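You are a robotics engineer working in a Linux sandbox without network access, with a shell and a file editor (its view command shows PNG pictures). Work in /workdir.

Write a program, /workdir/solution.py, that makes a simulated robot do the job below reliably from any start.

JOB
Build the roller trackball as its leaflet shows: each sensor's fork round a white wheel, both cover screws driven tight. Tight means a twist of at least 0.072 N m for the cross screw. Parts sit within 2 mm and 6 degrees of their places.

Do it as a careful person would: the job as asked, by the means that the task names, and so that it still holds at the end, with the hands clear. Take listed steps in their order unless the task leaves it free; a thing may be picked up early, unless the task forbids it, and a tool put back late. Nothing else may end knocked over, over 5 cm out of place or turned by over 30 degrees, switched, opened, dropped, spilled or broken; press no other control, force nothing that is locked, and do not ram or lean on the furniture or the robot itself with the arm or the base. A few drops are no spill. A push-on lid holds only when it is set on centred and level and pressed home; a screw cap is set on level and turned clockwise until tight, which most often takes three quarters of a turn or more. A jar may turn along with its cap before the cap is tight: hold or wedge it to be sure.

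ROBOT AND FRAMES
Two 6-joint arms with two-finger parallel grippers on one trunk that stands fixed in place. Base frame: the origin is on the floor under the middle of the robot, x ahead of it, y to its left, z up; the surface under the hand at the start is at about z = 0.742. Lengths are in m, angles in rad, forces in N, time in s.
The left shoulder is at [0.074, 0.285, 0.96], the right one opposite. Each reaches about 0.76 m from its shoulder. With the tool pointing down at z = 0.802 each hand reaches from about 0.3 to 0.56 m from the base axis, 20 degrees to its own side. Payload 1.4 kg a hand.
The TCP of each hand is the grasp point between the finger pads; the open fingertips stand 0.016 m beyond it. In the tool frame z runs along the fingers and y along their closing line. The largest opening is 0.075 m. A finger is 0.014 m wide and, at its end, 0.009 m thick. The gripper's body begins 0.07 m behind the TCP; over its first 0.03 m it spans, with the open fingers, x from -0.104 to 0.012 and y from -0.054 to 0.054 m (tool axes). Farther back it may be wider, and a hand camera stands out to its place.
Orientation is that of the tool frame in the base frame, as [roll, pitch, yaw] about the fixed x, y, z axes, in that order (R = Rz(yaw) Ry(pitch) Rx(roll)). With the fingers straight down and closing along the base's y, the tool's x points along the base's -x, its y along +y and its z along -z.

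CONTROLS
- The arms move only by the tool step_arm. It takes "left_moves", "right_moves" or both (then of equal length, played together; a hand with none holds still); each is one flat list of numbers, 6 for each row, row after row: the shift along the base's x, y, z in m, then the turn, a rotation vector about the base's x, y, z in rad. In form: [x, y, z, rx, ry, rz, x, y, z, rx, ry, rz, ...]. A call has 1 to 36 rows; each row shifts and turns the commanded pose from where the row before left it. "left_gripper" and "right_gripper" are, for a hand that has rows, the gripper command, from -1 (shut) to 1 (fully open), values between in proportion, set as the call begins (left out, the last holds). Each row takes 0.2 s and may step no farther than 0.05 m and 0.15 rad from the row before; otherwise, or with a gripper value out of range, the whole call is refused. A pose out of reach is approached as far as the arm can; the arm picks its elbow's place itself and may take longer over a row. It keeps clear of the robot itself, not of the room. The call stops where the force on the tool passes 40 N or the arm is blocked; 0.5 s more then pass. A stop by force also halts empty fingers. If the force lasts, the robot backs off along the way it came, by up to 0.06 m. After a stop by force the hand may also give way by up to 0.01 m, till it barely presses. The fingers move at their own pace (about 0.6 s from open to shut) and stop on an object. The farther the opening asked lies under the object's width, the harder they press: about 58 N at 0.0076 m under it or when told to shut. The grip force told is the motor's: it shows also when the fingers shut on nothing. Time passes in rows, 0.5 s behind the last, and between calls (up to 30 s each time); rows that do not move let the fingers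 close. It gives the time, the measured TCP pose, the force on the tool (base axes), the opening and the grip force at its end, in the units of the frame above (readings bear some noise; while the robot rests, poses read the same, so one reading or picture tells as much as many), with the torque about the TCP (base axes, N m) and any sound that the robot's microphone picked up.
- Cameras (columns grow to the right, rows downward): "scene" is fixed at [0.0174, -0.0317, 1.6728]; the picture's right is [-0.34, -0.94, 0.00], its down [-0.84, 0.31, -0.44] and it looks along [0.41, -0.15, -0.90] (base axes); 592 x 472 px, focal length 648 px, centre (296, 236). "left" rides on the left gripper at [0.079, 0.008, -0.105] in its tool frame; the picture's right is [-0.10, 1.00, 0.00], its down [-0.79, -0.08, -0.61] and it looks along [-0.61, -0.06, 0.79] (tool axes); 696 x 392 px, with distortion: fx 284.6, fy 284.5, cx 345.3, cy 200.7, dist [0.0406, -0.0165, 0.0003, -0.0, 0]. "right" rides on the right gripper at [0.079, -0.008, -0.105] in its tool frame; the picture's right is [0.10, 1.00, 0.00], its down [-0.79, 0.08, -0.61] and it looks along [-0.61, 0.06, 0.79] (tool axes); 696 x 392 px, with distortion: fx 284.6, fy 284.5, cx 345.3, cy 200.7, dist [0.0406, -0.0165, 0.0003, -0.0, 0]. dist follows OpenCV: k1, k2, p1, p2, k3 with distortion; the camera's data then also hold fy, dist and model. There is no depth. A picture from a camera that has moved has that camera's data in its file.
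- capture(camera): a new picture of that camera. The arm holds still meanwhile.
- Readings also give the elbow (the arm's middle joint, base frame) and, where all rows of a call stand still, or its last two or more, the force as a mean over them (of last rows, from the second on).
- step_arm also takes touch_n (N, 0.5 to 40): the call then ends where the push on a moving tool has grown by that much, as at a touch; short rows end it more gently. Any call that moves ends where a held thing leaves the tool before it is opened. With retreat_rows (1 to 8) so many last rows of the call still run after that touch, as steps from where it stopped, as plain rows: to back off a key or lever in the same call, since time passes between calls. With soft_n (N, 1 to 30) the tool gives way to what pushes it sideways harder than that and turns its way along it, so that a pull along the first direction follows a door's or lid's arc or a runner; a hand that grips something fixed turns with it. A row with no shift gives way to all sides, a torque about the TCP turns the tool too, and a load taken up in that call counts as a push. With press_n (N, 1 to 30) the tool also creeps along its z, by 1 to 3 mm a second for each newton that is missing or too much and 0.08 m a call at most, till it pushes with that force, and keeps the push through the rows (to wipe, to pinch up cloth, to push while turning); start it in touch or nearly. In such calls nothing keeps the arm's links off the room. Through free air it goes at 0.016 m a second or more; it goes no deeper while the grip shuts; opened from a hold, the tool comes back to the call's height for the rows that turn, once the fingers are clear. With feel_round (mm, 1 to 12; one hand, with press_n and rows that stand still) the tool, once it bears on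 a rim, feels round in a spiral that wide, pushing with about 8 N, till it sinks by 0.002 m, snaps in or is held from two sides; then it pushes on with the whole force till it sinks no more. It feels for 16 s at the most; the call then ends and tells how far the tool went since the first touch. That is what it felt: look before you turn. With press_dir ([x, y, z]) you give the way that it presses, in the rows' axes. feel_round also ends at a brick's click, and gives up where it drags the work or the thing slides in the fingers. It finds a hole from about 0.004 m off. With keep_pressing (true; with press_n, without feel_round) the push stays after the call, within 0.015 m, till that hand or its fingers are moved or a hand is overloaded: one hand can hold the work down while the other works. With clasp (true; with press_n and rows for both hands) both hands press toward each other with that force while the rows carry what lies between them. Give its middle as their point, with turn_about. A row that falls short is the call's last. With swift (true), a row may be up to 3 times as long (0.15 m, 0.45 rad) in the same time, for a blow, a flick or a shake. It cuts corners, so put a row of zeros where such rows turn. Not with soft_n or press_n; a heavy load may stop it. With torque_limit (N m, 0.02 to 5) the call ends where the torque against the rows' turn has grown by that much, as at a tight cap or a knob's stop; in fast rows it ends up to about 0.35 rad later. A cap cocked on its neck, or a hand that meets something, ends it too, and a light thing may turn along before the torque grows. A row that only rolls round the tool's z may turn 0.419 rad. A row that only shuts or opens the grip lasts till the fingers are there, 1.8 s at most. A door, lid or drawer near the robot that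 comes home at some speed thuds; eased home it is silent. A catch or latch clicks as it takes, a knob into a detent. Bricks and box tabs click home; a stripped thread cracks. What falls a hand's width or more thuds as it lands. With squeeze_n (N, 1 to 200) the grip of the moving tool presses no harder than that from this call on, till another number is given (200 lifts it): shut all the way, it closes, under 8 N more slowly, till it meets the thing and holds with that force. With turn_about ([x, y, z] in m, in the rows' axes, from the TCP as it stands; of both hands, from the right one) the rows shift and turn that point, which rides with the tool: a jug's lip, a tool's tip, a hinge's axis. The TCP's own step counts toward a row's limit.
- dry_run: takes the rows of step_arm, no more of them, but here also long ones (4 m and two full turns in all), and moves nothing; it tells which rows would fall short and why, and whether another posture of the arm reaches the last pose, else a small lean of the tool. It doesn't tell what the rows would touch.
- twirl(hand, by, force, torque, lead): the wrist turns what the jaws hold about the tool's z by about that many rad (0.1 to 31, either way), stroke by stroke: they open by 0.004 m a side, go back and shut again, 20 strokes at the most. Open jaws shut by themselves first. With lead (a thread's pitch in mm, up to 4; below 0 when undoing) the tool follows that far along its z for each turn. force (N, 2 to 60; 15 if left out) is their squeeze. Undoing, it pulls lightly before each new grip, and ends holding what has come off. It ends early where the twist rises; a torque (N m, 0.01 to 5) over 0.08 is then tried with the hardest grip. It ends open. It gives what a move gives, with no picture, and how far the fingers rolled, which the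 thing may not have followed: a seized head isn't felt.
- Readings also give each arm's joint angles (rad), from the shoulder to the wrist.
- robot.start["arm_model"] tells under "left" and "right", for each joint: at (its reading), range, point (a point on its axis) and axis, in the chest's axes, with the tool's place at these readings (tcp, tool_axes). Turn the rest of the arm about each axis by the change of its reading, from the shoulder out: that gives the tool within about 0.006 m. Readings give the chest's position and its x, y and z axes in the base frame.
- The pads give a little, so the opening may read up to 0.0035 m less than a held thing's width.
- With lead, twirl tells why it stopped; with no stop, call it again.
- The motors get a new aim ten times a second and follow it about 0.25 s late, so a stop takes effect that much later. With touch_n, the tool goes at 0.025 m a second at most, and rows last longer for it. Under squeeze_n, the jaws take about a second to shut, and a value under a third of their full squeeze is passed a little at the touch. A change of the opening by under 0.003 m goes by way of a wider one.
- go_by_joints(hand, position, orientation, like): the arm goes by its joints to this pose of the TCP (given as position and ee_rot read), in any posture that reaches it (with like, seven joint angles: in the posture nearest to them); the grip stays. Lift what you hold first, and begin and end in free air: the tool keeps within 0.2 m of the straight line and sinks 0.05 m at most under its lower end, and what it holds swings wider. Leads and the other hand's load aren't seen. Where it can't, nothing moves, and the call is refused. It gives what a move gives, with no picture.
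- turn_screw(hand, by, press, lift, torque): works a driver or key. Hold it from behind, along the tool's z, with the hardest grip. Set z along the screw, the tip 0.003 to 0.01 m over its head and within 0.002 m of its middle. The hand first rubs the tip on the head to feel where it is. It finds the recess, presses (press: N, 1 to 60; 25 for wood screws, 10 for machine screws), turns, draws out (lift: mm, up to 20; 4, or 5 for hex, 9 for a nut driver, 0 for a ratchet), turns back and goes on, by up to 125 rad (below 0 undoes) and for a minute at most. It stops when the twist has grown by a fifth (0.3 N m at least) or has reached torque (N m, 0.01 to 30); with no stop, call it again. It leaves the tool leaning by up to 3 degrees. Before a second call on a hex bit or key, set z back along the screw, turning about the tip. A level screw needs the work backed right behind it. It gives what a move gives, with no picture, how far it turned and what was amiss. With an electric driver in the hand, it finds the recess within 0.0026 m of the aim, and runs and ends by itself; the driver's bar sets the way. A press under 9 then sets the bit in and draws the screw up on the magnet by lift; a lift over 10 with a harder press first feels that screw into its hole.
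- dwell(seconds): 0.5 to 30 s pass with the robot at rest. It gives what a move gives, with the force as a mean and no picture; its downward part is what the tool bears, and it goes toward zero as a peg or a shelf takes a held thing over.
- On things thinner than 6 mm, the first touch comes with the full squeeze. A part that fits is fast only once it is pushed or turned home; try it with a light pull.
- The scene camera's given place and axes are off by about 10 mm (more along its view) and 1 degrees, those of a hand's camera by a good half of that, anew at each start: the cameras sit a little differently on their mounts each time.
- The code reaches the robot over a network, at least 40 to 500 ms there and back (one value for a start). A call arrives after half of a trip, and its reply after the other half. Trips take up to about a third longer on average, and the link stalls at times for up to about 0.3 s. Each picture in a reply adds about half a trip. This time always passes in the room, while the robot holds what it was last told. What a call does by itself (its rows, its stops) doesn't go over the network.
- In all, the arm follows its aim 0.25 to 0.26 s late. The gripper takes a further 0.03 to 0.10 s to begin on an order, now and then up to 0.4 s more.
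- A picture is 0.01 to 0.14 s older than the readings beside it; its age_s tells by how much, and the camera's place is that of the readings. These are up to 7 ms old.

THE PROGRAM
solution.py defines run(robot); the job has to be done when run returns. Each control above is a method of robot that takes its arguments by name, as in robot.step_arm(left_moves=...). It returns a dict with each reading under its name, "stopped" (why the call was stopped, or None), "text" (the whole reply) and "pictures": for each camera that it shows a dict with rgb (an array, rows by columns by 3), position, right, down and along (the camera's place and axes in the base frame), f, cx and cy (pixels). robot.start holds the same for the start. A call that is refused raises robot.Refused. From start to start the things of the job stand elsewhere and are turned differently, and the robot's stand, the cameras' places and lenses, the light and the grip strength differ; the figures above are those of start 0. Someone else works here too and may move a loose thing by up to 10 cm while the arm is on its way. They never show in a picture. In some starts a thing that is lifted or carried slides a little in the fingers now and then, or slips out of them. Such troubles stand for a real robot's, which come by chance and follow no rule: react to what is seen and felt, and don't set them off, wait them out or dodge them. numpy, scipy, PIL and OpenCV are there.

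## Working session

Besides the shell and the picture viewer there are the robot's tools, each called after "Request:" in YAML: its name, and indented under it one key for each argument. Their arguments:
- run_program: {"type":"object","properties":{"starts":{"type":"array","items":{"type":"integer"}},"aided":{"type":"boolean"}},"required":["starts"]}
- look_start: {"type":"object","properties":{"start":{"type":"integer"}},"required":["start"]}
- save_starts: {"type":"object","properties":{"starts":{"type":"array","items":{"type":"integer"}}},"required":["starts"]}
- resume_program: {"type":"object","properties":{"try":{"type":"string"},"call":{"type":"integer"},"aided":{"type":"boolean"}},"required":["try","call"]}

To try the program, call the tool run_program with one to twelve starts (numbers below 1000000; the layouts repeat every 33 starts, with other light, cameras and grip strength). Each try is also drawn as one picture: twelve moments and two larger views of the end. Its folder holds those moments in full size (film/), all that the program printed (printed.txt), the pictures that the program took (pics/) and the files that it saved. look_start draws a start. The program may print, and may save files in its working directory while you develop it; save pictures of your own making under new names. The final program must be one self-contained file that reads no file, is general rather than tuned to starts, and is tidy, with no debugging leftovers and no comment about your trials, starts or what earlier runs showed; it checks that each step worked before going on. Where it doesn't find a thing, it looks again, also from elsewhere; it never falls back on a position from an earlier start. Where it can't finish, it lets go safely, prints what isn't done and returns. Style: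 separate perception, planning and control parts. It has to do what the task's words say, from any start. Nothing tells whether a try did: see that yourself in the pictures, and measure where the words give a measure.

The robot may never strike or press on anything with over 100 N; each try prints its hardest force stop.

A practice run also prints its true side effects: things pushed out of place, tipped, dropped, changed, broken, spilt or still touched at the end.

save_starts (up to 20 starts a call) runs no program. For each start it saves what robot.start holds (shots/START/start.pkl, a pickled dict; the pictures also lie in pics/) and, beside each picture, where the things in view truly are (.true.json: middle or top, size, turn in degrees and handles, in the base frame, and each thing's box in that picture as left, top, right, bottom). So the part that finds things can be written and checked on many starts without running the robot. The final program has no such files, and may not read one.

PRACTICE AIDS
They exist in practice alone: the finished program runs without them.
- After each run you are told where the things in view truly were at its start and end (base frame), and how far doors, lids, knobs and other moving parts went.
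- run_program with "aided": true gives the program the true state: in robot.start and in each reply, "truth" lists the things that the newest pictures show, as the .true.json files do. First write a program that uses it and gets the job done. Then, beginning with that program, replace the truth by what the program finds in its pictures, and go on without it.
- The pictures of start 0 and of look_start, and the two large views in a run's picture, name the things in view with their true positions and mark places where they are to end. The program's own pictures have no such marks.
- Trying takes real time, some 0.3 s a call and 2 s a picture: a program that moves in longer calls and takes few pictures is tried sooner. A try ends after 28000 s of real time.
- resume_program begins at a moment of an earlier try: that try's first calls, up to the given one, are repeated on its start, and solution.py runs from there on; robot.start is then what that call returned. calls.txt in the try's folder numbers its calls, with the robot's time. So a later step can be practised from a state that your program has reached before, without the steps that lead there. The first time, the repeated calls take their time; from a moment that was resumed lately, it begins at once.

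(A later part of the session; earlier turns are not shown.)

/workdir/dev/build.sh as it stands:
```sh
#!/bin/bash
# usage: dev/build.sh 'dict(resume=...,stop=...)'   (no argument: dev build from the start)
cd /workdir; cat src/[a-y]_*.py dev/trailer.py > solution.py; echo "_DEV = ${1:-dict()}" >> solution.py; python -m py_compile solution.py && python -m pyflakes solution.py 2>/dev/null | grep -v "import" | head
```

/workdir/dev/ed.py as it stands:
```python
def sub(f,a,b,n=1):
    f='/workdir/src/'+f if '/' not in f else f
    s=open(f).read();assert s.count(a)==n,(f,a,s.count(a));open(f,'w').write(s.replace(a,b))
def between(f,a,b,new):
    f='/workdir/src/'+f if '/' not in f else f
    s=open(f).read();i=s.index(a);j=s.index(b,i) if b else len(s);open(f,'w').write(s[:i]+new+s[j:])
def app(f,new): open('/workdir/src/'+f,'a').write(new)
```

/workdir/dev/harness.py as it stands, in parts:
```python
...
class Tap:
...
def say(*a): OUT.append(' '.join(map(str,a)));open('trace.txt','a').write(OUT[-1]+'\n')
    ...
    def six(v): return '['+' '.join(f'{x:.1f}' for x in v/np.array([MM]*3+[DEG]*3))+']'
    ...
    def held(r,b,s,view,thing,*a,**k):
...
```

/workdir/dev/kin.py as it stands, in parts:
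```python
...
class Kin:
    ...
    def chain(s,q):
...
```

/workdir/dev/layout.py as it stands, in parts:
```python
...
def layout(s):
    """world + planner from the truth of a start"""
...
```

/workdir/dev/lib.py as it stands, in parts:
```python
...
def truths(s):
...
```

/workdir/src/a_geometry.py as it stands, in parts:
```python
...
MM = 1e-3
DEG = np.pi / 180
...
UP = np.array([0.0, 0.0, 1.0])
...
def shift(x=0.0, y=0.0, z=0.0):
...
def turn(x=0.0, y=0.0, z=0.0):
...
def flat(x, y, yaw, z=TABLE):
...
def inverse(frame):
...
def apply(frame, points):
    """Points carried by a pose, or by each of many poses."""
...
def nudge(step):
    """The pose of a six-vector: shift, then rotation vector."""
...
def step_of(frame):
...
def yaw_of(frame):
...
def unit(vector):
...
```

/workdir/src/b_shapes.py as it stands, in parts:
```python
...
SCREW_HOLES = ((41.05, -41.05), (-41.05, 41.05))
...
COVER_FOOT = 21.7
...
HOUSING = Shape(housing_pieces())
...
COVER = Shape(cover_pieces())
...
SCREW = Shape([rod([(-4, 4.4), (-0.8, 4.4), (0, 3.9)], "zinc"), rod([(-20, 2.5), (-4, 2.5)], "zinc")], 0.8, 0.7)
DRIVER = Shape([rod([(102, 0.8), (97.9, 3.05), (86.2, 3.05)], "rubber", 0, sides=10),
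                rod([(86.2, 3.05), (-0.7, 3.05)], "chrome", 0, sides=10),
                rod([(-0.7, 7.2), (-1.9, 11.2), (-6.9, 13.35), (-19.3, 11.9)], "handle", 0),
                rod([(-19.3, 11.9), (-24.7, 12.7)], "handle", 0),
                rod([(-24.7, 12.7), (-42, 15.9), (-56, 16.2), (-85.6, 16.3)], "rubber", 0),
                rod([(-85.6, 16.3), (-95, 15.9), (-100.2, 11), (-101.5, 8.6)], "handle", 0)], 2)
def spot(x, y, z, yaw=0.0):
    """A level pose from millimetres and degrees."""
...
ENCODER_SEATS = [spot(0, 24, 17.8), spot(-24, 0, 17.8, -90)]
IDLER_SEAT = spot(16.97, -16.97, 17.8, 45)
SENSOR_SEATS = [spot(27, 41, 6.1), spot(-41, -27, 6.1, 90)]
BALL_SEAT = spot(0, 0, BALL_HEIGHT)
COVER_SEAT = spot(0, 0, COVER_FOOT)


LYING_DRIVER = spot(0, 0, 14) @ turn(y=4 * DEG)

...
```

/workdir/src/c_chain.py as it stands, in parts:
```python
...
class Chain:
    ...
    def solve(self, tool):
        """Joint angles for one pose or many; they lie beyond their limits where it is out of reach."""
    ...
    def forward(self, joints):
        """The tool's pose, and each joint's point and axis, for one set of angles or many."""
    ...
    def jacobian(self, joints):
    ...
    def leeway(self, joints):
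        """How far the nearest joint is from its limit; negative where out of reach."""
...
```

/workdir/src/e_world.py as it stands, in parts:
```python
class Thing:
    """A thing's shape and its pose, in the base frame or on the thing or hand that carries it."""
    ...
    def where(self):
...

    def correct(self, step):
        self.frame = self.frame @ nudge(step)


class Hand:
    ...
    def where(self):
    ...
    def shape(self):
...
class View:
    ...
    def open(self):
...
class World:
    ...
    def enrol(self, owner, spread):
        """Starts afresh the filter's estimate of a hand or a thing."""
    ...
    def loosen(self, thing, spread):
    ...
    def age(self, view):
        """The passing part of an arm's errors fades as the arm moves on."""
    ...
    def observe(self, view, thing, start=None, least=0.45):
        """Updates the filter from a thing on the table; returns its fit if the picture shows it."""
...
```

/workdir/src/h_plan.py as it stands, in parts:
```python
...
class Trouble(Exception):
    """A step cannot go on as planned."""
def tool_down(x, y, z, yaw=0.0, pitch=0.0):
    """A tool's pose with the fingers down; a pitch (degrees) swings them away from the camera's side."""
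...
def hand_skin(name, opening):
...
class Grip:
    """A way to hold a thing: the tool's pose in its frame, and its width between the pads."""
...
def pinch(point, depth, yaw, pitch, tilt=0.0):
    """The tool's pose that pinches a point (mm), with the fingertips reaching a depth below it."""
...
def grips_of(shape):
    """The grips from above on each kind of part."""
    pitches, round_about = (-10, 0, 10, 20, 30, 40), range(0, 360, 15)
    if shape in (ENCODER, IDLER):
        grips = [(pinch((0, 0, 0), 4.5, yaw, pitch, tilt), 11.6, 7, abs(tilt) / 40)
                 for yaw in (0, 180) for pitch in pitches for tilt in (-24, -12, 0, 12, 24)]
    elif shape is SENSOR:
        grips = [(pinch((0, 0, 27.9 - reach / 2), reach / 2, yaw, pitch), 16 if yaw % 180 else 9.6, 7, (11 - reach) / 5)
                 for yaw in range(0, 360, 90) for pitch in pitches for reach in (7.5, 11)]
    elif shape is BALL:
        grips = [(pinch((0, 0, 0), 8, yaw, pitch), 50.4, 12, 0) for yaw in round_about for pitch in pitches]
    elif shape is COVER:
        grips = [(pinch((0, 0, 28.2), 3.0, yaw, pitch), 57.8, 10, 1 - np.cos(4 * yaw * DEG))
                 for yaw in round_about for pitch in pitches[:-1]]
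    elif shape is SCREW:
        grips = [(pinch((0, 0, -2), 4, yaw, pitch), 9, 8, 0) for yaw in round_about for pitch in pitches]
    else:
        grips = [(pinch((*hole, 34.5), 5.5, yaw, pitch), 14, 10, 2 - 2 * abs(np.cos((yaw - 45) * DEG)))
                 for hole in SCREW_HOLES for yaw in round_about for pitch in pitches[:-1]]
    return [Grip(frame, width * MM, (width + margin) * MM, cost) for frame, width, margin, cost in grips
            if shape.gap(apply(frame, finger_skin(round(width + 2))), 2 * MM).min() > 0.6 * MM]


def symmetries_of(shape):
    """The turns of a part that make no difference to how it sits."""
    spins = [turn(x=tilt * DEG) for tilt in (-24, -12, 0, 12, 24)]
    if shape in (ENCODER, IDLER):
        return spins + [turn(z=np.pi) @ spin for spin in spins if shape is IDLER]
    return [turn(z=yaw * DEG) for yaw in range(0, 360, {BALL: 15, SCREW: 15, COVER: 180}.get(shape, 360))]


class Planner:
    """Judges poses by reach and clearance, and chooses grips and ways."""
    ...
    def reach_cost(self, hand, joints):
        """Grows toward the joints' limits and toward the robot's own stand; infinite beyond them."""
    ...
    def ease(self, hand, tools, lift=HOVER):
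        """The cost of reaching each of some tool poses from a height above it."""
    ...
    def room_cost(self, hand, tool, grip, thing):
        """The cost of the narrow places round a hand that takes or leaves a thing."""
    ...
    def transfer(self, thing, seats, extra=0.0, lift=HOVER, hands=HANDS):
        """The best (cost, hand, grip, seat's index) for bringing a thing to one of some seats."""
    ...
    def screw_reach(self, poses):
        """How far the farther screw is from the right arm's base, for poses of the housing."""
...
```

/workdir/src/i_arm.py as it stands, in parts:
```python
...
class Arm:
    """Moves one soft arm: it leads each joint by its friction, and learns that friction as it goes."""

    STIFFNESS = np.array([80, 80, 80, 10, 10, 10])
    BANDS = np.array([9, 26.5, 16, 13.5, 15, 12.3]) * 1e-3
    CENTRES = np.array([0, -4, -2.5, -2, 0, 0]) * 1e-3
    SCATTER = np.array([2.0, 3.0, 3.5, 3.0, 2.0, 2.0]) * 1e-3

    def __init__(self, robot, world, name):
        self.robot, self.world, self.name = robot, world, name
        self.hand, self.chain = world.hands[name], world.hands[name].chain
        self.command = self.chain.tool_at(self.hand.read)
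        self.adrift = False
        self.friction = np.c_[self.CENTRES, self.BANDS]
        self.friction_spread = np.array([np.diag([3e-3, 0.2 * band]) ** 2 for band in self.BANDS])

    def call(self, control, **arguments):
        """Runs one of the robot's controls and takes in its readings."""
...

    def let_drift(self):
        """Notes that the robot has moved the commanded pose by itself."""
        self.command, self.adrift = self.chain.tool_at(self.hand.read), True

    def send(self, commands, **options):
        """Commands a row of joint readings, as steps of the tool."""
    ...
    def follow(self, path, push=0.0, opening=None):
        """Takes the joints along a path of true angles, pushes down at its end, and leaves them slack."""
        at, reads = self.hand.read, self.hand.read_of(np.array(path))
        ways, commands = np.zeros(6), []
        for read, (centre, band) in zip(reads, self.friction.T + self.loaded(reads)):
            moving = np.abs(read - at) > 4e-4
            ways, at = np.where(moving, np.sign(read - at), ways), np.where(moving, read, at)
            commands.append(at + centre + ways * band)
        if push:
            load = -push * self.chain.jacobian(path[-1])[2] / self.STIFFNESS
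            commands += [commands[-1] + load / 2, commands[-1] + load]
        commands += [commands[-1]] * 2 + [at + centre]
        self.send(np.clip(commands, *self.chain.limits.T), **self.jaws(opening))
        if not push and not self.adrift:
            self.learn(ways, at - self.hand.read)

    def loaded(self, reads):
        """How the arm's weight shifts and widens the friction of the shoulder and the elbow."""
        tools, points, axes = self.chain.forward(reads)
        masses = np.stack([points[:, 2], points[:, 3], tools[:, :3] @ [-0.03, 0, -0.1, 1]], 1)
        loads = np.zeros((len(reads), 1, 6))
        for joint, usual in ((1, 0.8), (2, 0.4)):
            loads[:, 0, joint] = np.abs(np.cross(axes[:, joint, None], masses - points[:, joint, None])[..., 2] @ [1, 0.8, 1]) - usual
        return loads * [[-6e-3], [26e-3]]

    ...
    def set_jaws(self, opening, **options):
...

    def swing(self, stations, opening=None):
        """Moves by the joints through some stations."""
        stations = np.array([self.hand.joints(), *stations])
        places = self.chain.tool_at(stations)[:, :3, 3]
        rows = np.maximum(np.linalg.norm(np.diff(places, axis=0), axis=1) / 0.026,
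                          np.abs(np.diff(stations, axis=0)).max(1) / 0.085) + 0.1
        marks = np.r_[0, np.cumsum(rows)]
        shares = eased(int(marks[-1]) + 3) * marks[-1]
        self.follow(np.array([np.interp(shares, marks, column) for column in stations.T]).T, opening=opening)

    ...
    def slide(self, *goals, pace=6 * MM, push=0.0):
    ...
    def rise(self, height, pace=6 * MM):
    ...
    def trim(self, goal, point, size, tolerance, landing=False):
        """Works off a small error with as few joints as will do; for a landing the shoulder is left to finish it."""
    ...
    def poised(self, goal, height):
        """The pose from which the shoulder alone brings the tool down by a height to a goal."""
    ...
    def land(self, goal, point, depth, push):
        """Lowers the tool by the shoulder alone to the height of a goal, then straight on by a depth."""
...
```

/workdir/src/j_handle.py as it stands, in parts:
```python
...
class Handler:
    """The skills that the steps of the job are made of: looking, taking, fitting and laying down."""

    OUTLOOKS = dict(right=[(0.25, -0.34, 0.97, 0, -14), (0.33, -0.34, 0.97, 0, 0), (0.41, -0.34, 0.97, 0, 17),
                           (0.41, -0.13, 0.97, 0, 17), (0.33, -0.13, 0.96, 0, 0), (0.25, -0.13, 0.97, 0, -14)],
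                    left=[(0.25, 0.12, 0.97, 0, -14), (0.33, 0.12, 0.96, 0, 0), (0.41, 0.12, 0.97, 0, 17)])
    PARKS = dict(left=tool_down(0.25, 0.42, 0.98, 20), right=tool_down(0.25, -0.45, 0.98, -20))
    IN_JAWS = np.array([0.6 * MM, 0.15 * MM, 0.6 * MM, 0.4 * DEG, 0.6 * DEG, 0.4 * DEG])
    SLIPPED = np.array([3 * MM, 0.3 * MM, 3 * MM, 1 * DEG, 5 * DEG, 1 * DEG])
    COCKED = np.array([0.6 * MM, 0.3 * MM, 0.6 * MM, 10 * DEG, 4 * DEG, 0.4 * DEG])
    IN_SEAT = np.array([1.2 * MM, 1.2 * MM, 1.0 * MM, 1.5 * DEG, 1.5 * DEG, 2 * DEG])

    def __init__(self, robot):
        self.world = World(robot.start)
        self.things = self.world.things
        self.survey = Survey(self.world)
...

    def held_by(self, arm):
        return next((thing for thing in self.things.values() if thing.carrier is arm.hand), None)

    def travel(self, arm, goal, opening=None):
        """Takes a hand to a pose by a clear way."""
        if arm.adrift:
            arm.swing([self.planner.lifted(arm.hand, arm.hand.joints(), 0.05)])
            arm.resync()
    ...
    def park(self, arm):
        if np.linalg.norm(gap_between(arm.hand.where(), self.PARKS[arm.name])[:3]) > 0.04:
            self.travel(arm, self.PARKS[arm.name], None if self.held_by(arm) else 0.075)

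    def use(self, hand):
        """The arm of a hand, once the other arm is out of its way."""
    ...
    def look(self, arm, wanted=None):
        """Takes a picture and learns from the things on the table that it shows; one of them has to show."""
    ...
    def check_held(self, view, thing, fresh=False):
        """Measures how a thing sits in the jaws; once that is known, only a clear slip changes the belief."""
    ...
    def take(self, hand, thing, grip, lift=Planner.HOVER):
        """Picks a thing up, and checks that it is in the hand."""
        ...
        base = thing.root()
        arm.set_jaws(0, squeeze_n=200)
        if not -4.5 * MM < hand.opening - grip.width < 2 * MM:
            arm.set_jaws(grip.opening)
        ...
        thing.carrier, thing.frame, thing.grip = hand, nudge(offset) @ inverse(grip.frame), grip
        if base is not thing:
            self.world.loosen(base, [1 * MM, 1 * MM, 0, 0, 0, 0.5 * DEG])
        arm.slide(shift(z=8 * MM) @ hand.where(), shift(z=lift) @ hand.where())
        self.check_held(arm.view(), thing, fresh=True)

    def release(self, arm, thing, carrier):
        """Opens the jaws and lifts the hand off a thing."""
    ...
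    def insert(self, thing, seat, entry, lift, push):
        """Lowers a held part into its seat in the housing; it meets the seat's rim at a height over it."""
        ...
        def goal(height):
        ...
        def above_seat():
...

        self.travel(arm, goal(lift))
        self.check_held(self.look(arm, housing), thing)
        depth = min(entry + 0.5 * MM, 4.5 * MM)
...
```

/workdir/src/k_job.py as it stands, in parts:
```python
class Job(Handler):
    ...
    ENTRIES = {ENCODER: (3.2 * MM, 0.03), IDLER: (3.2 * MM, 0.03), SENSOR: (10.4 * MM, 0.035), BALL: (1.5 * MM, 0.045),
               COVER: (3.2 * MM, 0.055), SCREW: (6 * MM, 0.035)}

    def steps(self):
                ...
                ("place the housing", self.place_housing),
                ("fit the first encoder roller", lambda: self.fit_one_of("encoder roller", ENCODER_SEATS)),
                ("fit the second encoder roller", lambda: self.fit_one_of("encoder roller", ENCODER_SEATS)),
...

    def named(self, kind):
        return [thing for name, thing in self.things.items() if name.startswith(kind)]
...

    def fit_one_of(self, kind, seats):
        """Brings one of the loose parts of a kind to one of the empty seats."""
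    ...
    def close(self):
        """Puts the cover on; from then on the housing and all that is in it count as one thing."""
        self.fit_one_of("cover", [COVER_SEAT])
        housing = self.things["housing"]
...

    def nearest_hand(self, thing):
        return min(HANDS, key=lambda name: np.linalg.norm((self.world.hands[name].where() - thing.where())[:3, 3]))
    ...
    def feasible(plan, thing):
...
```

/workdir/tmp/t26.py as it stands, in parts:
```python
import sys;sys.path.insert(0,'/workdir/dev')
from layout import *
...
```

```bash
cd /workdir && cat > tmp/e1.py <<'EOF'
import sys;sys.path.insert(0,'/workdir/dev')
from ed import *
# ---- weights
sub('i_arm.py','''    SCATTER = np.array([2.0, 3.0, 3.5, 3.0, 2.0, 2.0]) * 1e-3
''','''    SCATTER = np.array([2.0, 3.0, 3.5, 3.0, 2.0, 2.0]) * 1e-3
    WEIGHTS = {HOUSING: 6.9, COVER: 1.5}
''')
between('i_arm.py','        ways, commands = np.zeros(6), []','        self.send(np.clip(commands','''        ways, commands, leads = np.zeros(6), [], self.bearing(reads)
        for read, lead, (centre, band) in zip(reads, leads, self.friction.T + self.loaded(reads)):
            moving = np.abs(read - at) > 4e-4
            ways, at = np.where(moving, np.sign(read - at), ways), np.where(moving, read, at)
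            commands.append(at + centre + lead + ways * band)
        if push:
            load, lead = -push * self.chain.jacobian(path[-1])[2] / self.STIFFNESS - lead, 0
            commands += [commands[-1] + load / 2, commands[-1] + load]
        commands += [commands[-1]] * 2 + [at + centre + lead]
''')
sub('i_arm.py','''    def loaded(self, reads):''','''    def bearing(self, reads):
        """The lead that each joint needs to bear the weight of the held thing."""
        if self.held() is None:
            return np.zeros_like(reads)
        tools, points, axes = self.chain.forward(reads)
        middles = apply(tools, self.held().frame[None, :3, 3])
        return self.WEIGHTS.get(self.held().shape, 0) * np.cross(axes, middles - points)[..., 2] / self.STIFFNESS

    def loaded(self, reads):''')
sub('i_arm.py','''    def let_drift(self):''','''    def held(self):
        return next((thing for thing in self.world.things.values() if thing.carrier is self.hand), None)

    def let_drift(self):''')
between('j_handle.py','    def held_by(self, arm):','    def travel(','')
sub('j_handle.py','self.held_by(arm)','arm.held()',2)
# ---- screws
sub('j_handle.py','''        self.check_held(arm.view(), thing, fresh=True)

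    def release''','''        if thing.shape is not SCREW:
            self.check_held(arm.view(), thing, fresh=True)

    def release''')
between('j_handle.py','        self.travel(arm, goal(lift))\n        self.check_held(self.look(arm, housing), thing)',None,'''        # Close over the seat the cover hides the housing, and a screw is lost against its hole.
        from_above = thing.shape in (COVER, SCREW)
        self.travel(arm, goal(lift))
        depth = min(entry + 0.5 * MM, 4.5 * MM)
        for attempt in range(7):
            self.check_held(self.look(arm, housing), thing, fresh=thing.shape is SCREW)
            tip = apply(thing.frame, [0, 0, thing.shape.corners[:, 2].min()])
            aside = spot(*(0.6 * np.sqrt(attempt) * np.array([np.cos(2.4 * attempt), np.sin(2.4 * attempt)])), 0)
            arm.slide(*[goal(entry + 8 * MM)][:from_above or attempt == 0], arm.poised(aside @ goal(entry), 3.5 * MM))
            view = self.look(arm, None if thing.shape is COVER else housing)
            if thing.shape is not SCREW:
                self.check_held(view, thing)
            arm.trim(aside @ goal(entry), tip, size, 0.35 * MM, landing=True)
            arm.land(aside @ goal(entry), tip, depth, 1.0)
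            self.world.loosen(housing, [0.7 * MM, 0.7 * MM, 0, 0, 0, 0.5 * DEG])
            if above_seat() < max(entry - 0.45 * depth, 1.8 * MM):
                arm.slide(shift(z=-above_seat() - 1 * MM) @ arm.hand.where(), pace=2 * MM, push=push)
                if above_seat() < max(0.25 * entry, 1.6 * MM):
                    self.release(arm, thing, housing)
                    thing.frame = seat
                    return
            arm.rise((lift if from_above else entry + 5 * MM) - above_seat())
        arm.rise(lift - above_seat())
        raise Trouble(f"the {thing.name} does not go into its seat")

    def pass_over(self, thing, grip):
        """Hands a thing from one hand to the other in the air."""
        giver = self.use(thing.carrier)
        taker = next(arm for arm in self.arms.values() if arm is not giver)
        self.travel(giver, self.MEETING @ inverse(thing.frame))
        self.check_held(giver.view(), thing)
        offered = Thing(thing.name, thing.shape, thing.where())
        self.world.enrol(offered, self.OFFERED)

        def approach(distance):
            return offered.where() @ grip.frame @ shift(z=-distance)

        self.travel(taker, approach(self.RUN_UPS[taker.name]), grip.opening)
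        for distance in (0.45 * self.RUN_UPS[taker.name], 0, None):
            view = taker.view()
            self.world.age(view)
            if not self.world.observe(view, offered, least=0.35):
                taker.slide(approach(self.RUN_UPS[taker.name]))
                raise Trouble(f"the {taker.name} hand does not see the {thing.name} where it is offered")
            if distance is not None:
                taker.slide(approach(distance + 8 * MM), approach(distance))
        taker.trim(approach(0), np.zeros(3), 60 * MM, 1 * MM)
        if not taker.grasp(grip):
            taker.slide(approach(self.RUN_UPS[taker.name]))
            raise Trouble(f"the jaws did not close on the {thing.name} as expected")
        giver.set_jaws(thing.grip.opening)
        thing.hold(taker.hand, grip, offered.where())
        giver.slide(giver.hand.where() @ shift(z=-self.RUN_UPS[giver.name]))
        self.park(giver)
        self.check_held(taker.view(), thing, fresh=True)
''')
between('j_handle.py','        arm.set_jaws(0, squeeze_n=200)\n        if not -4.5','        if base is not thing:','''        if not arm.grasp(grip):
            arm.rise(Planner.HOVER)
            raise Trouble(f"the jaws did not close on the {thing.name} as expected")
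        thing.hold(hand, grip, thing.where())
''')
sub('j_handle.py','''    IN_JAWS =''','''    MEETING = flat(0.38, 0.06, 40 * DEG, 0.905) @ turn(y=35 * DEG) @ turn(x=-30 * DEG)
    RUN_UPS = dict(left=0.06, right=0.1)
    OFFERED = np.array([4 * MM, 4 * MM, 4 * MM, 1 * DEG, 1.5 * DEG, 1.5 * DEG])
    IN_JAWS =''')
sub('i_arm.py','''    def swing(self''','''    def grasp(self, grip):
        """Shuts the jaws; they open again unless they meet the width of the grip."""
        self.set_jaws(0, squeeze_n=200)
        if -4.5 * MM < self.hand.opening - grip.width < 2 * MM:
            return True
        self.set_jaws(grip.opening)
        return False

    def swing(self''')
sub('e_world.py','''    def correct(self, step):
        self.frame = self.frame @ nudge(step)
''','''    def hold(self, hand, grip, place):
        """Takes the thing as gripped at a place; the jaws centre and square what they close on."""
        offset = step_of(inverse(hand.where()) @ place @ grip.frame) * [1, 0, 1, 0, 1, self.shape in (COVER, HOUSING)]
        self.carrier, self.frame, self.grip = hand, nudge(offset) @ inverse(grip.frame), grip

    def correct(self, step):
        self.frame = self.frame @ nudge(step)
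''')
sub('h_plan.py','''    else:
        grips = [(pinch((*hole''','''    elif shape is DRIVER:
        grips = [(pinch((-20, 0, 0), 8, 0, pitch), 26.5, 16, 0) for pitch in (0, 10, 20)]
    else:
        grips = [(pinch((*hole''')
sub('h_plan.py','''def symmetries_of(''','''DRIVING_GRIP = Grip(spot(-50, 0, 0) @ turn(y=np.pi / 2) @ turn(z=np.pi / 2), 32.4 * MM, 52 * MM)


def symmetries_of(''')
sub('b_shapes.py','''COVER_SEAT = spot(0, 0, COVER_FOOT)
''','''COVER_SEAT = spot(0, 0, COVER_FOOT)
SCREW_SEATS = [spot(*hole, 53) for hole in SCREW_HOLES]
DRIVER_TIP = np.array([102 * MM, 0, 0])
''')
sub('k_job.py','SCREW: (6 * MM, 0.035)','SCREW: (10.8 * MM, 0.04)')
between('k_job.py','                ("fit the first encoder','    def named(','''                ("fit the encoder rollers", lambda: self.fit_all("encoder roller", ENCODER_SEATS)),
                ("fit the idler roller", lambda: self.fit_all("idler roller", [IDLER_SEAT])),
                ("fit the sensors", lambda: self.fit_all("sensor", SENSOR_SEATS)),
                ("set the ball in", lambda: self.fit_all("ball", [BALL_SEAT])),
                ("put the cover on", self.close),
                ("put the screws in", lambda: self.fit_all("screw", SCREW_SEATS)),
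                ("take the screwdriver", self.fetch_driver)]

''')
sub('k_job.py','''    def fit_one_of(self''','''    def fit_all(self, kind, seats):
        while any(part.carrier is not self.things["housing"] for part in self.named(kind)):
            self.fit_one_of(kind, seats)

    def fit_one_of(self''')
sub('k_job.py','self.fit_one_of("cover"','self.fit_all("cover"')
sub('k_job.py','''    def nearest_hand(''','''    def fetch_driver(self):
        """The left hand picks the screwdriver up, and the right hand takes it over from behind."""
        driver = self.things["driver"]
        if driver.carrier is None:
            self.driver_place = driver.where()
            _, hand, grip, _ = self.feasible(self.planner.transfer(driver, [self.MEETING], lift=0, hands=["left"]), driver)
            self.take(hand, driver, grip)
        if driver.carrier.name == "left":
            self.pass_over(driver, DRIVING_GRIP)

    def nearest_hand(''')
EOF
python tmp/e1.py && cp runs/017_start4/ck_9_48.pkl runs/017_start4/ck_7_48.pkl && dev/build.sh 'dict(resume="/workdir/runs/017_start4/ck_7_48.pkl")' && cat dev/layout.py && cat > tmp/t30.py <<'EOF'
import sys;sys.path.insert(0,'/workdir/dev')
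from layout import *
print([ (g.width, ) for g in grips_of(DRIVER)])
M=Handler.MEETING
for n in range(33):
    W,S,P=layout(n);d=W.things['driver']
    c,h,g,_=P.transfer(d,[M],lift=0,hands=['left'])
    print(n,round(c,1),end='; ')
R=W.hands['right'];print()
print(R.chain.solve(M@DRIVING_GRIP.frame),P.reach_cost(R,R.chain.solve(np.array([M@DRIVING_GRIP.frame@shift(z=-b) for b in (0,.05,.1)]))))
EOF
OMP_NUM_THREADS=1 python tmp/t30.py
```

```text
from lib import *
def layout(s):
    """world + planner from the truth of a start"""
    st=shot(s);W=World(st);T=truths(s);S=Survey(W);N={t['name']:t for t in T}
    def put(n,sh,F): t=Thing(n,sh,F);W.set_down(t);return t
    def fl(t): return flat(*t['centre'][:2],t['yaw']*DEG)
    put('housing',HOUSING,fl(N['trackball housing']));put('cover',COVER,fl(N['trackball cover']))
    if 'blue screwdriver' in N: put('driver',DRIVER,fl(N['blue screwdriver'])@LYING_DRIVER)
    e=N.get('brass idler roller')
    R=levelled(flat(*e['centre'][:2],(e['yaw']+90)*DEG)@inverse(ROLLER_RESTS[2]))
    if np.sin(yaw_of(R))>0: R=levelled(flat(*e['centre'][:2],(e['yaw']-90)*DEG)@inverse(ROLLER_RESTS[2]))
    rest=put('rest',REST,R)
    for n,sh,f in zip(('encoder 1','encoder 2','idler','screw 1','screw 2'),(ENCODER,ENCODER,IDLER,SCREW,SCREW),ROLLER_RESTS+SCREW_RESTS): W.things[n]=Thing(n,sh,f,rest)
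    put('ball',BALL,shift(*N['red ball']['centre']))
    for i,t in enumerate([t for t in T if 'sensor' in t['name']][:2]): put(f'sensor {i+1}',SENSOR,fl(t))
    P=CHART.places(np.indices(CHART.size).transpose(1,2,0));L=apply(inverse(R),np.dstack([P,P[...,:1]*0+TABLE]))
    S.heights=np.clip(2.75*(L[...,1]-.052-.035),0,.27)*(P[...,1]>R[1,3]-.3)
    S.heights=np.maximum(S.heights,.06*((P[...,1]>.23)&(P[...,0]>.42)))
    for t in T:
        if 'tray' in t['name']: S.heights=np.maximum(S.heights,.04*(np.linalg.norm(P-t['centre'][:2],axis=2)<.035))
    S.bare=(S.heights==0)&(P[...,0]>W.things['housing'].frame[0,3]-.09)&(P[...,1]<.12)&(P[...,1]>-.5)
    return W,S,Planner(W,S)
[(0.0265,), (0.0265,), (0.0265,)]
0 inf; 1 inf; 2 1.4; 3 inf; Traceback (most recent call last):
  File "/workdir/tmp/t30.py", line 6, in <module>
    W,S,P=layout(n);d=W.things['driver']
                      ~~~~~~~~^^^^^^^^^^
KeyError: 'driver'
```

```bash
cd /workdir && cat > tmp/t30.py <<'EOF'
import sys;sys.path.insert(0,'/workdir/dev')
from layout import *
M=Handler.MEETING
for n in range(33):
    W,S,P=layout(n)
    if 'driver' not in W.things: print(n,'none',[t['name'] for t in truths(n)]);continue
    d=W.things['driver'];L=W.hands['left']
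    tools=d.where()@np.array([g.frame for g in grips_of(DRIVER)])
    print(n,d.where()[:2,3].round(2),round(yaw_of(d.where())/DEG),P.ease(L,tools).round(1),[round(P.room_cost(L,t,g,d),1) for t,g in zip(tools,grips_of(DRIVER))],L.chain.solve(tools[0]).round(2))
print(P.ease(L,M@np.array([g.frame for g in grips_of(DRIVER)]),0))
R=W.hands['right'];print()
print(R.chain.solve(M@DRIVING_GRIP.frame),P.reach_cost(R,R.chain.solve(np.array([M@DRIVING_GRIP.frame@shift(z=-b) for b in (0,.05,.1)]))))
EOF
OMP_NUM_THREADS=1 python tmp/t30.py
```

```text
0 [ 0.28 -0.  ] -8 [inf inf inf] [np.float64(0.0), 0.0, np.float64(0.0)] [0.87 0.77 1.67 0.75 1.52 0.73]
1 [ 0.24 -0.01] -19 [inf inf inf] [np.float64(0.0), 0.0, np.float64(0.0)] [0.97 0.72 1.77 0.71 1.53 0.64]
2 [0.41 0.07] 10 [0.  0.  0.3] [np.float64(0.0), 0.0, np.float64(0.0)] [0.53 0.89 1.43 0.87 1.53 0.7 ]
3 [0.25 0.12] 9 [inf inf inf] [np.float64(0.0), 0.0, np.float64(0.0)] [0.66 0.43 2.3  0.47 1.52 0.81]
4 none ['trackball housing', 'encoder roller', 'encoder roller', 'brass idler roller', 'optical fork sensor', 'optical fork sensor', 'red ball', 'trackball cover', 'cross screw', 'cross screw', 'red plug', 'green plug', 'blue plug', 'white trackball', 'yellow plug', 'yellow parts tray']
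5 [0.33 0.07] -22 [0.  0.  1.4] [np.float64(0.0), 0.0, np.float64(0.0)] [0.67 0.72 1.77 0.72 1.55 0.29]
6 [0.33 0.14] 16 [0.  0.1 inf] [np.float64(0.0), 0.0, np.float64(0.0)] [0.46 0.59 2.01 0.59 1.52 0.74]
7 [0.33 0.1 ] 5 [0.  0.1 inf] [np.float64(0.0), 0.0, np.float64(0.0)] [0.58 0.65 1.89 0.65 1.53 0.67]
8 [0.33 0.02] 5 [0.  0.1 inf] [np.float64(0.0), 0.0, np.float64(0.0)] [0.74 0.79 1.62 0.77 1.52 0.83]
9 [0.34 0.01] 16 [0.  0.  1.3] [np.float64(0.0), 0.0, np.float64(0.0)] [0.74 0.82 1.57 0.79 1.51 1.02]
10 [0.28 0.04] -8 [inf inf inf] [np.float64(0.0), 0.0, np.float64(0.0)] [0.79 0.66 1.87 0.66 1.53 0.65]
11 [0.39 0.12] -5 [0.  0.  0.3] [np.float64(0.0), 0.0, np.float64(0.0)] [0.46 0.78 1.65 0.78 1.55 0.38]
12 [0.29 0.03] 9 [inf inf inf] [np.float64(0.0), 0.0, np.float64(0.0)] [0.79 0.67 1.86 0.65 1.51 0.94]
13 none ['trackball housing', 'encoder roller', 'encoder roller', 'brass idler roller', 'optical fork sensor', 'optical fork sensor', 'red ball', 'trackball cover', 'cross screw', 'cross screw', 'white trackball', 'yellow parts tray', 'blue plug', 'red plug', 'yellow plug', 'green plug']
14 [0.38 0.03] 1 [0.  0.  0.3] [np.float64(0.0), 0.0, np.float64(0.0)] [0.66 0.91 1.4  0.89 1.53 0.67]
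15 [0.34 0.09] -2 [0.  0.  2.2] [np.float64(0.0), 0.0, np.float64(0.0)] [0.59 0.69 1.83 0.69 1.53 0.55]
16 [0.28 0.11] 16 [inf inf inf] [np.float64(0.0), 0.0, np.float64(0.0)] [0.61 0.51 2.14 0.53 1.52 0.89]
17 [0.39 0.04] 0 [0.  0.  0.3] [np.float64(0.0), 0.0, np.float64(0.0)] [0.62 0.92 1.39 0.89 1.53 0.62]
18 [0.36 0.13] -9 [0.  0.  0.3] [np.float64(0.0), 0.0, np.float64(0.0)] [0.49 0.71 1.79 0.71 1.55 0.33]
19 none ['trackball housing', 'encoder roller', 'encoder roller', 'brass idler roller', 'optical fork sensor', 'optical fork sensor', 'red ball', 'trackball cover', 'cross screw', 'cross screw', 'white trackball', 'yellow parts tray', 'green plug', 'red plug', 'blue plug', 'yellow plug']
20 [0.34 0.02] 0 [0.  0.  1.9] [np.float64(0.0), 0.0, np.float64(0.0)] [0.72 0.81 1.59 0.79 1.52 0.72]
21 [0.3  0.11] -7 [inf inf inf] [np.float64(0.0), 0.0, np.float64(0.0)] [0.63 0.58 2.03 0.59 1.54 0.51]
22 [0.24 0.11] -11 [inf inf inf] [np.float64(0.0), 0.0, np.float64(0.0)] [0.74 0.46 2.24 0.5  1.53 0.55]
23 [0.33 0.1 ] 5 [ 0.  0. inf] [np.float64(0.0), 0.0, np.float64(0.0)] [0.56 0.66 1.89 0.66 1.53 0.65]
24 [0.24 0.04] -12 [inf inf inf] [np.float64(0.0), 0.0, np.float64(0.0)] [0.89 0.61 1.96 0.62 1.53 0.68]
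25 [0.38 0.04] 1 [0.  0.  0.3] [np.float64(0.0), 0.0, np.float64(0.0)] [0.62 0.89 1.43 0.87 1.53 0.64]
26 [0.28 0.14] 1 [inf inf inf] [np.float64(0.0), 0.0, np.float64(0.0)] [0.56 0.5  2.17 0.53 1.53 0.58]
27 [0.39 0.12] -10 [0.  0.  0.3] [np.float64(0.0), 0.0, np.float64(0.0)] [0.47 0.78 1.65 0.78 1.55 0.29]
28 [0.28 0.1 ] -4 [inf inf inf] [np.float64(0.0), 0.0, np.float64(0.0)] [0.66 0.56 2.07 0.58 1.53 0.59]
29 [0.36 0.09] 1 [0.  0.  0.3] [np.float64(0.0), 0.0, np.float64(0.0)] [0.57 0.75 1.71 0.74 1.53 0.58]
30 [0.33 0.11] -25 [0.  0.  1.7] [np.float64(0.0), 0.0, np.float64(0.0)] [0.59 0.64 1.91 0.66 1.56 0.16]
31 [0.35 0.1 ] 3 [0.  0.  0.6] [np.float64(0.0), 0.0, np.float64(0.0)] [0.55 0.7  1.8  0.7  1.53 0.61]
32 [0.34 0.07] -2 [0.  0.  2.2] [np.float64(0.0), 0.0, np.float64(0.0)] [0.64 0.72 1.76 0.72 1.53 0.6 ]
[2.32 1.61 1.1 ]

[ 0.8   0.07  2.3  -0.19  1.65  1.11] [0. 0. 0.]
```

```bash
cd /workdir && cat > tmp/t31.py <<'EOF'
import sys;sys.path.insert(0,'/workdir/dev')
from layout import *
W,S,P=layout(0);L,R=W.hands['left'],W.hands['right']
GR=DRIVING_GRIP.frame
keys=list(itertools.product(np.arange(.26,.43,.02),np.arange(0,.121,.02),(.88,.90,.92),range(20,100,10),(5,15,25,35,45),(-40,-30,-20,-10,0)))
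D=np.array([flat(x,y,yaw*DEG,z)@turn(y=p*DEG)@turn(x=r*DEG) for x,y,z,yaw,p,r in keys])
for pls in ((-30,),(-30,-20,-10,0)):
  lw=[];c=0
  for h,G,back in [(L,pinch((-18,0,0),7,0,pl),.06) for pl in pls]+[(R,GR,.1)]:
    for b in (0,back):
        q=h.chain.solve(D@G@shift(z=-b));lw.append(h.chain.leeway(q));c=c+P.reach_cost(h,q)
  lw=np.min(lw,0);lw[~np.isfinite(c)]=-1;lw-=.05*np.where(np.isfinite(c),c,0)
  for i in np.argsort(-lw)[:8]:
    print(np.round(keys[i],2),lw[i].round(2),L.chain.solve(D[i]@pinch((-18,0,0),7,0,-30)).round(2),R.chain.solve(D[i]@GR@shift(z=-.1)).round(2),(D[i]@GR@R.mount)[:3,3].round(2),(D[i]@pinch((-18,0,0),7,0,-30)@L.mount)[:3,3].round(2))
for n in (0,1,3,10,22,24,26,28):
    W,S,P=layout(n);d=W.things['driver']
    G=[Grip(pinch((-18,0,0),7,0,p),.0265,.0425) for p in (-10,-15,-20,-25,-30)]
    tools=d.where()@np.array([g.frame for g in G])
    print(n,P.ease(L,tools).round(1),np.round([P.room_cost(L,t,g,d) for t,g in zip(tools,G)],1))
EOF
OMP_NUM_THREADS=1 python tmp/t31.py
```

```text
[  0.42   0.12   0.9   70.    15.   -20.  ] 0.64 [0.1  0.46 1.9  0.6  0.73 1.35] [ 0.39  0.26  2.42 -0.73  0.78  0.95] [ 0.3  -0.    0.91] [0.37 0.14 1.03]
[  0.42   0.1    0.92  70.    15.   -20.  ] 0.63 [0.16 0.42 1.87 0.61 0.74 1.43] [ 0.33  0.17  2.41 -0.61  0.72  0.91] [ 0.3  -0.02  0.93] [0.37 0.12 1.05]
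[  0.42   0.12   0.9   70.    15.   -30.  ] 0.62 [0.09 0.38 2.09 0.27 0.7  1.43] [ 0.4   0.23  2.41 -0.7   0.79  0.78] [ 0.3  -0.01  0.9 ] [0.35 0.15 1.02]
[  0.42   0.12   0.92  70.    15.   -30.  ] 0.62 [0.09 0.33 2.06 0.35 0.7  1.43] [ 0.4   0.17  2.38 -0.61  0.79  0.78] [ 0.3  -0.01  0.92] [0.35 0.15 1.04]
[  0.42   0.12   0.88  70.    15.   -30.  ] 0.62 [0.09 0.43 2.12 0.2  0.7  1.43] [ 0.4   0.3   2.44 -0.79  0.79  0.78] [ 0.3  -0.01  0.88] [0.35 0.15 1.  ]
[  0.42   0.12   0.88  70.    15.   -20.  ] 0.62 [0.1  0.51 1.93 0.53 0.73 1.35] [ 0.39  0.33  2.44 -0.82  0.78  0.95] [ 0.3  -0.    0.89] [0.37 0.14 1.01]
[  0.42   0.1    0.9   70.    15.   -20.  ] 0.61 [0.16 0.46 1.91 0.54 0.74 1.43] [ 0.33  0.23  2.44 -0.7   0.72  0.91] [ 0.3  -0.02  0.91] [0.37 0.12 1.03]
[  0.4    0.12   0.92  70.    15.   -30.  ] 0.59 [0.1  0.27 2.15 0.32 0.7  1.43] [ 0.43  0.11  2.46 -0.63  0.81  0.79] [ 0.28 -0.01  0.92] [0.33 0.15 1.04]
[  0.42   0.12   0.92  60.    15.   -40.  ] 0.51 [0.07 0.39 2.05 0.31 0.59 1.23] [ 0.54  0.02  2.54 -0.7   1.09  0.73] [0.29 0.01 0.9 ] [0.34 0.16 1.03]
[  0.42   0.06   0.88  60.    25.   -20.  ] 0.51 [0.22 0.7  1.7  0.65 0.56 1.3 ] [ 0.36 -0.02  2.51 -0.38  0.96  0.89] [ 0.28 -0.04  0.91] [0.39 0.11 1.01]
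[  0.42   0.12   0.92  60.    15.   -30.  ] 0.5 [0.09 0.46 1.85 0.65 0.65 1.15] [ 0.53  0.05  2.55 -0.73  1.07  0.9 ] [0.28 0.01 0.92] [0.35 0.16 1.04]
[  0.4    0.08   0.88  60.    25.   -20.  ] 0.49 [0.18 0.64 1.81 0.67 0.55 1.22] [ 0.46 -0.06  2.56 -0.42  1.04  0.95] [ 0.26 -0.02  0.91] [0.37 0.13 1.01]
[  0.4    0.06   0.9   60.    25.   -20.  ] 0.49 [0.23 0.6  1.8  0.65 0.56 1.32] [ 0.39 -0.16  2.54 -0.28  0.98  0.91] [ 0.26 -0.04  0.93] [0.37 0.11 1.03]
[  0.34   0.12   0.88  70.    25.   -10.  ] 0.49 [0.1  0.45 2.11 0.68 0.6  1.25] [ 0.56 -0.04  2.57 -0.42  0.98  1.08] [0.22 0.01 0.93] [0.32 0.16 1.02]
[  0.42   0.06   0.9   60.    25.   -20.  ] 0.48 [0.22 0.66 1.68 0.71 0.56 1.3 ] [ 0.36 -0.08  2.47 -0.28  0.96  0.89] [ 0.28 -0.04  0.93] [0.39 0.11 1.03]
[  0.42   0.12   0.9   60.    15.   -40.  ] 0.48 [0.07 0.43 2.08 0.23 0.59 1.23] [ 0.54  0.1   2.58 -0.81  1.09  0.73] [0.29 0.01 0.88] [0.34 0.16 1.01]
0 [0.9 0.4 0.7 2.  inf] [0.  0.2 2.8 inf inf]
1 [inf 1.3 0.9 1.5 3.7] [0.  0.2 2.8 inf inf]
3 [inf 1.6 0.9 1.  1.4] [0.  0.2 2.8 inf inf]
10 [1.  0.4 0.7 1.1 2.3] [0.  0.2 2.8 inf inf]
22 [inf 2.2 1.  1.  1.4] [0.  0.2 2.8 inf inf]
24 [inf 1.4 0.9 1.  1.6] [0.  0.2 2.8 inf inf]
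26 [0.8 0.4 0.7 1.  1.4] [0.  0.2 2.8 inf inf]
28 [0.8 0.4 0.7 1.  1.4] [0.  0.2 2.8 inf inf]
```

```bash
cd /workdir && cat > tmp/e2.py <<'EOF'
import sys;sys.path.insert(0,'/workdir/dev')
from ed import *
sub('h_plan.py','[(pinch((-20, 0, 0), 8, 0, pitch), 26.5, 16, 0) for pitch in (0, 10, 20)]','[(pinch((-18, 0, 0), 7, 0, pitch), 26.5, 16, 0) for pitch in (-22, -15, -8, 0)]')
sub('j_handle.py','flat(0.38, 0.06, 40 * DEG, 0.905) @ turn(y=35 * DEG) @ turn(x=-30 * DEG)','flat(0.40, 0.07, 60 * DEG, 0.9) @ turn(y=25 * DEG) @ turn(x=-20 * DEG)')
EOF
python tmp/e2.py; cat > tmp/t32.py <<'EOF'
import sys;sys.path.insert(0,'/workdir/dev')
from layout import *
W,S,P=layout(0);L,R=W.hands['left'],W.hands['right'];M=Handler.MEETING
GR=DRIVING_GRIP.frame
rs=apply(GR,hand_skin('right',52))
for g in grips_of(DRIVER):
    ls=apply(g.frame,hand_skin('left',42))
    print(cKDTree(ls).query(rs)[0].min()*1e3, P.reach_cost(L,L.chain.solve(np.array([M@g.frame@shift(z=-b) for b in (0,.06)]))), L.chain.solve(M@g.frame).round(2))
print(P.reach_cost(R,R.chain.solve(np.array([M@GR@shift(z=-b) for b in (0,.05,.1)]))))
for n in range(33):
    W,S,P=layout(n)
    if 'driver' in W.things: print(n,round(P.transfer(W.things['driver'],[M],lift=0,hands=['left'])[0],1),end='; ')
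EOF
OMP_NUM_THREADS=1 python tmp/t32.py
cat > tmp/x_drive.py <<'EOF'
housing=job.things['housing'];driver=job.things['driver'];arm=job.use(job.world.hands['right'])
import pickle
for k in (0,1):
    screw=job.things[f'screw {k+1}']
    head=screw.where()[:3,3];out=unit((head-arm.chain.base)*[1,1,0]);yaw=np.arctan2(out[1],out[0])/DEG+180
    def goal(h):
        T=tool_down(0,0,0,yaw);T[:3,3]=screw.where()[:3,3]+h*UP-T[:3,:3]@apply(driver.frame,DRIVER_TIP);return T
    rel=lambda:(apply(driver.where(),DRIVER_TIP)-screw.where()[:3,3])/MM
    say('reach',np.linalg.norm((head-arm.chain.base)[:2]),arm.chain.solve(goal(.02)),'driver in hand',six(step_of(driver.frame@DRIVING_GRIP.frame)))
    job.travel(arm,goal(.02));job.check_held(job.look(arm,housing),driver,fresh=True)
    arm.slide(goal(.006));v=job.look(arm,housing);job.check_held(v,driver,fresh=True)
    arm.trim(goal(.006),apply(driver.frame,DRIVER_TIP),.03,.6*MM);say('aimed',rel())
    job.look(arm,housing)
    for _ in range(3):
        r=arm.call('turn_screw',hand='right',by=60,press=10,lift=4,torque=0.12);arm.let_drift();say(r['text'][:1500]);say('after',rel())
        v=arm.view()
        if r['stopped']: break
    arm.rise(.02)
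EOF
dev/build.sh 'dict(resume="/workdir/runs/017_start4/ck_7_48.pkl",extra="/workdir/tmp/x_drive.py")'; python - <<'EOF'
import sys;sys.path.insert(0,'/workdir/dev')
from lib import *
import harness
j=harness.load(globals(),open('/workdir/runs/017_start4/ck_7_48.pkl','rb'))
for t in j.things.values(): print(t.name,(t.where()[:3,3]).round(3),round(yaw_of(t.where())/DEG))
print(j.planner.screw_reach(j.things['housing'].where()[None]))
EOF
```

```text
22.478513895011055 [0. 0.] [0.23 0.5  1.85 0.63 0.69 1.36]
20.65360769327995 [0. 0.] [0.26 0.43 1.88 0.61 0.82 1.43]
18.793106060476052 [0. 0.] [0.3  0.37 1.9  0.6  0.95 1.48]
16.681859741780727 [0. 0.] [0.35 0.32 1.91 0.61 1.1  1.54]
[0. 0. 0.]
0 2.9; 1 3.8; 2 1.2; 3 4.1; 5 1.2; 6 1.2; 7 1.2; 8 1.2; 9 1.2; 10 2.9; 11 1.2; 12 2.9; 14 1.2; 15 1.2; 16 3.1; 17 1.2; 18 1.2; 20 1.2; 21 1.9; 22 4.6; 23 1.2; 24 3.8; 25 1.2; 26 2.9; 27 1.2; 28 2.9; 29 1.2; 30 1.2; 31 1.2; 32 1.2; housing [ 0.37 -0.09  0.74] 4
driver [0.33 0.03 0.75] 12
rest [0.52 0.02 0.74] -86
encoder roller 1 [0.51 0.11 0.76] 4
encoder roller 2 [0.51 0.06 0.76] 4
idler roller [0.51 0.01 0.76] 4
screw 1 [ 0.49 -0.04  0.77] -86
screw 2 [ 0.49 -0.08  0.77] -86
ball [ 0.55 -0.06  0.77] 0
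sensor 1 [ 0.52 -0.22  0.74] 1
sensor 2 [ 0.27 -0.3   0.74] 31
[0.4]
```

```bash
cd /workdir && sed -i "s/^for k in (0,1):/for k in sorted((0,1),key=lambda k:np.linalg.norm((job.things[f'screw {k+1}'].where()[:3,3]-arm.chain.base)[:2])):/" tmp/x_drive.py && head -4 tmp/x_drive.py
```

```text
housing=job.things['housing'];driver=job.things['driver'];arm=job.use(job.world.hands['right'])
import pickle
for k in sorted((0,1),key=lambda k:np.linalg.norm((job.things[f'screw {k+1}'].where()[:3,3]-arm.chain.base)[:2])):
    screw=job.things[f'screw {k+1}']
```

Request:
resume_program:
  try: "017_start4"
  call: 48

```text
start 4: the program ran to its end; ended at 160 s after 2 calls; force stops 0; side effects: none; picture: runs/024_start4/film.png
truly, at the start (base frame, m): trackball housing middle [0.375, -0.088, 0.762], turned 4.0 degrees; encoder roller middle [0.512, 0.114, 0.76], turned -86.0 degrees; encoder roller middle [0.515, 0.063, 0.76], turned -86.0 degrees; brass idler roller middle [0.513, 0.012, 0.76], turned -86.0 degrees; optical fork sensor middle [0.269, -0.303, 0.756], turned 30.0 degrees; optical fork sensor middle [0.515, -0.226, 0.756], turned 1.0 degrees; red ball middle [0.554, -0.054, 0.775], turned 94.0 degrees; trackball cover middle [0.381, -0.235, 0.757], turned -92.0 degrees; cross screw middle [0.488, -0.037, 0.758], turned 94.0 degrees; cross screw middle [0.491, -0.078, 0.758], turned 94.0 degrees; red plug middle [0.303, 0.181, 0.748], turned -90.0 degrees; green plug middle [0.258, 0.181, 0.748], turned -90.0 degrees; blue plug middle [0.348, 0.181, 0.748], turned -90.0 degrees; white trackball middle [0.311, -0.368, 0.76], turned 123.0 degrees; yellow plug middle [0.393, 0.181, 0.748], turned -90.0 degrees; yellow parts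 tray middle [0.311, -0.368, 0.75], turned 123.0 degrees
truly, at the end (base frame, m): trackball housing middle [0.375, -0.088, 0.762], turned 4.0 degrees; encoder roller middle [0.512, 0.114, 0.76], turned -86.0 degrees; encoder roller middle [0.515, 0.063, 0.76], turned -86.0 degrees; brass idler roller middle [0.513, 0.012, 0.76], turned -86.0 degrees; red ball middle [0.554, -0.054, 0.775], turned 94.0 degrees; trackball cover middle [0.375, -0.087, 0.779], turned 4.0 degrees; cross screw middle [0.488, -0.037, 0.758], turned 94.0 degrees; cross screw middle [0.491, -0.078, 0.758], turned 94.0 degrees; roller rest middle [0.524, 0.022, 0.751], turned -86.0 degrees; blue screwdriver middle [0.332, 0.034, 0.757], turned 12.0 degrees; trackball leaflet middle [0.726, -0.109, 0.875], turned -88.0 degrees; yellow plug middle [0.393, 0.181, 0.748], turned -90.0 degrees; blue plug middle [0.348, 0.181, 0.748], turned -90.0 degrees; red plug middle [0.303, 0.181, 0.748], turned -90.0 degrees; green plug middle [0.258, 0.181, 0.748], turned -90.0 degrees
FAILED in 7 put the screws in Missing('the screw 1 is not where it was expected') call 50
```

```bash
cd /workdir && cat runs/024_start4/trace.txt | tail -30; head -20 runs/020_start4/trace.txt; OMP_NUM_THREADS=1 python dev/showfit.py 024_start4 screw 50 1
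```

```text
== 7 put the screws in (call 48, t 0, real 0)
  take screw 1 right tool z [-0.0, -0.0, -1.0] x [0.56, -0.83, -0.0]
  #49 r move29 err [1.9 -1.1 1.1 -0.0 0.0 -0.1] at [490.5 -40.1 812.8]
  #50 obs housing ok 0.62 n541 [-1.7 2.3 1.3 0.3 0.1 0.2]
  #50 obs rest ok 0.52 n345 [-0.0 -0.1 0.2 0.0 0.0 -0.0]
  #50 ins screw 1 FAIL 0.29 n13 [-1.1 2.2 -0.3 0.1 -0.1 -0.1]
Traceback (most recent call last):
  File "/workdir/dev/harness.py", line 82, in run
    (job.attempt(name,step) if hasattr(job,'attempt') else step())
                                                           ~~~~^^
  File "solution.py", line 1782, in <lambda>
    ("put the screws in", lambda: self.fit_all("screw", SCREW_SEATS)),
                                  ~~~~~~~~~~~~^^^^^^^^^^^^^^^^^^^^^^
  File "solution.py", line 1843, in fit_all
    self.fit_one_of(kind, seats)
    ~~~~~~~~~~~~~~~^^^^^^^^^^^^^
  File "solution.py", line 1865, in fit_one_of
    self.take(hand, part, grip)
    ~~~~~~~~~^^^^^^^^^^^^^^^^^^
  File "/workdir/dev/harness.py", line 37, in f
    try: r=o(*a,**k)
           ~^^^^^^^^
  File "solution.py", line 1665, in take
    self.locate(arm, thing)
    ~~~~~~~~~~~^^^^^^^^^^^^
  File "solution.py", line 1638, in locate
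    raise Missing(thing)
<run_path>.Missing: the screw 1 is not where it was expected

  take screw 1 right tool z [-0.0, -0.0, -1.0] x [-0.56, 0.83, 0.0]
  #49 r move14 err [0.4 -0.2 1.0 -0.0 -0.1 0.2] at [487.9 -37.6 812.8]
  #50 obs housing ok 0.70 n568 [-0.4 -0.3 -0.6 -0.2 0.2 -0.1]
  #50 obs rest ok 0.75 n473 [-0.6 -0.0 0.8 0.2 0.1 0.1]
  #50 ins screw 1 ok 0.53 n24 [-0.3 0.1 -0.2 -0.0 0.1 0.0]
  #51 r move9 err [1.4 -0.1 3.4 0.0 -0.2 -0.2] at [488.7 -37.4 780. ]
  #52 obs housing ok 0.71 n494 [0.2 -1.0 -0.7 -0.1 0.1 -0.1]
  #52 obs rest ok 0.73 n441 [-0.6 0.2 1.1 0.1 0.1 0.0]
  #52 ins screw 1 ok 0.77 n31 [0.1 0.0 -0.4 0.1 0.1 0.0]
  #53 r move1 err [1.0 0.1 3.9 0.0 -0.0 -0.0] at [488.1 -37.2 780.2]
  #54 r move1 err [0.9 0.6 3.9 0.0 -0.1 0.1] at [488.1 -37.  780.2]
  #55 r move1 err [0.7 0.9 3.7 0.0 -0.0 0.0] at [487.9 -36.6 780. ]
  #56 r move1 err [0.9 0.5 3.7 0.1 -0.1 0.0] at [488.1 -37.  780. ]
  #57 r move1 err [-3.5 -1.4 -0.9 -0.2 0.8 0.0] at [483.7 -38.9 775.4]
  #58 r move1 err [-2.8 -1.2 0.1 -0.6 0.7 -0.1] at [484.5 -39.  776.4]
  #59 r move1 err [-2.8 -1.3 0.1 -0.3 0.7 0.0] at [484.5 -38.9 776.4]
  #60 r move1 err [-2.8 -1.2 0.1 -0.3 0.6 0.1] at [484.4 -38.8 776.4]
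  #61 r move1 err [-2.6 -1.1 0.2 -0.3 0.6 0.0] at [484.7 -38.8 776.4]
  #62 r move1 err [-2.3 -1.2 0.1 -0.3 0.6 -0.0] at [484.9 -38.8 776.4]
  #63 r move1 err [-2.3 -1.2 0.2 -0.2 0.5 -0.0] at [485.  -38.8 776.5]
```

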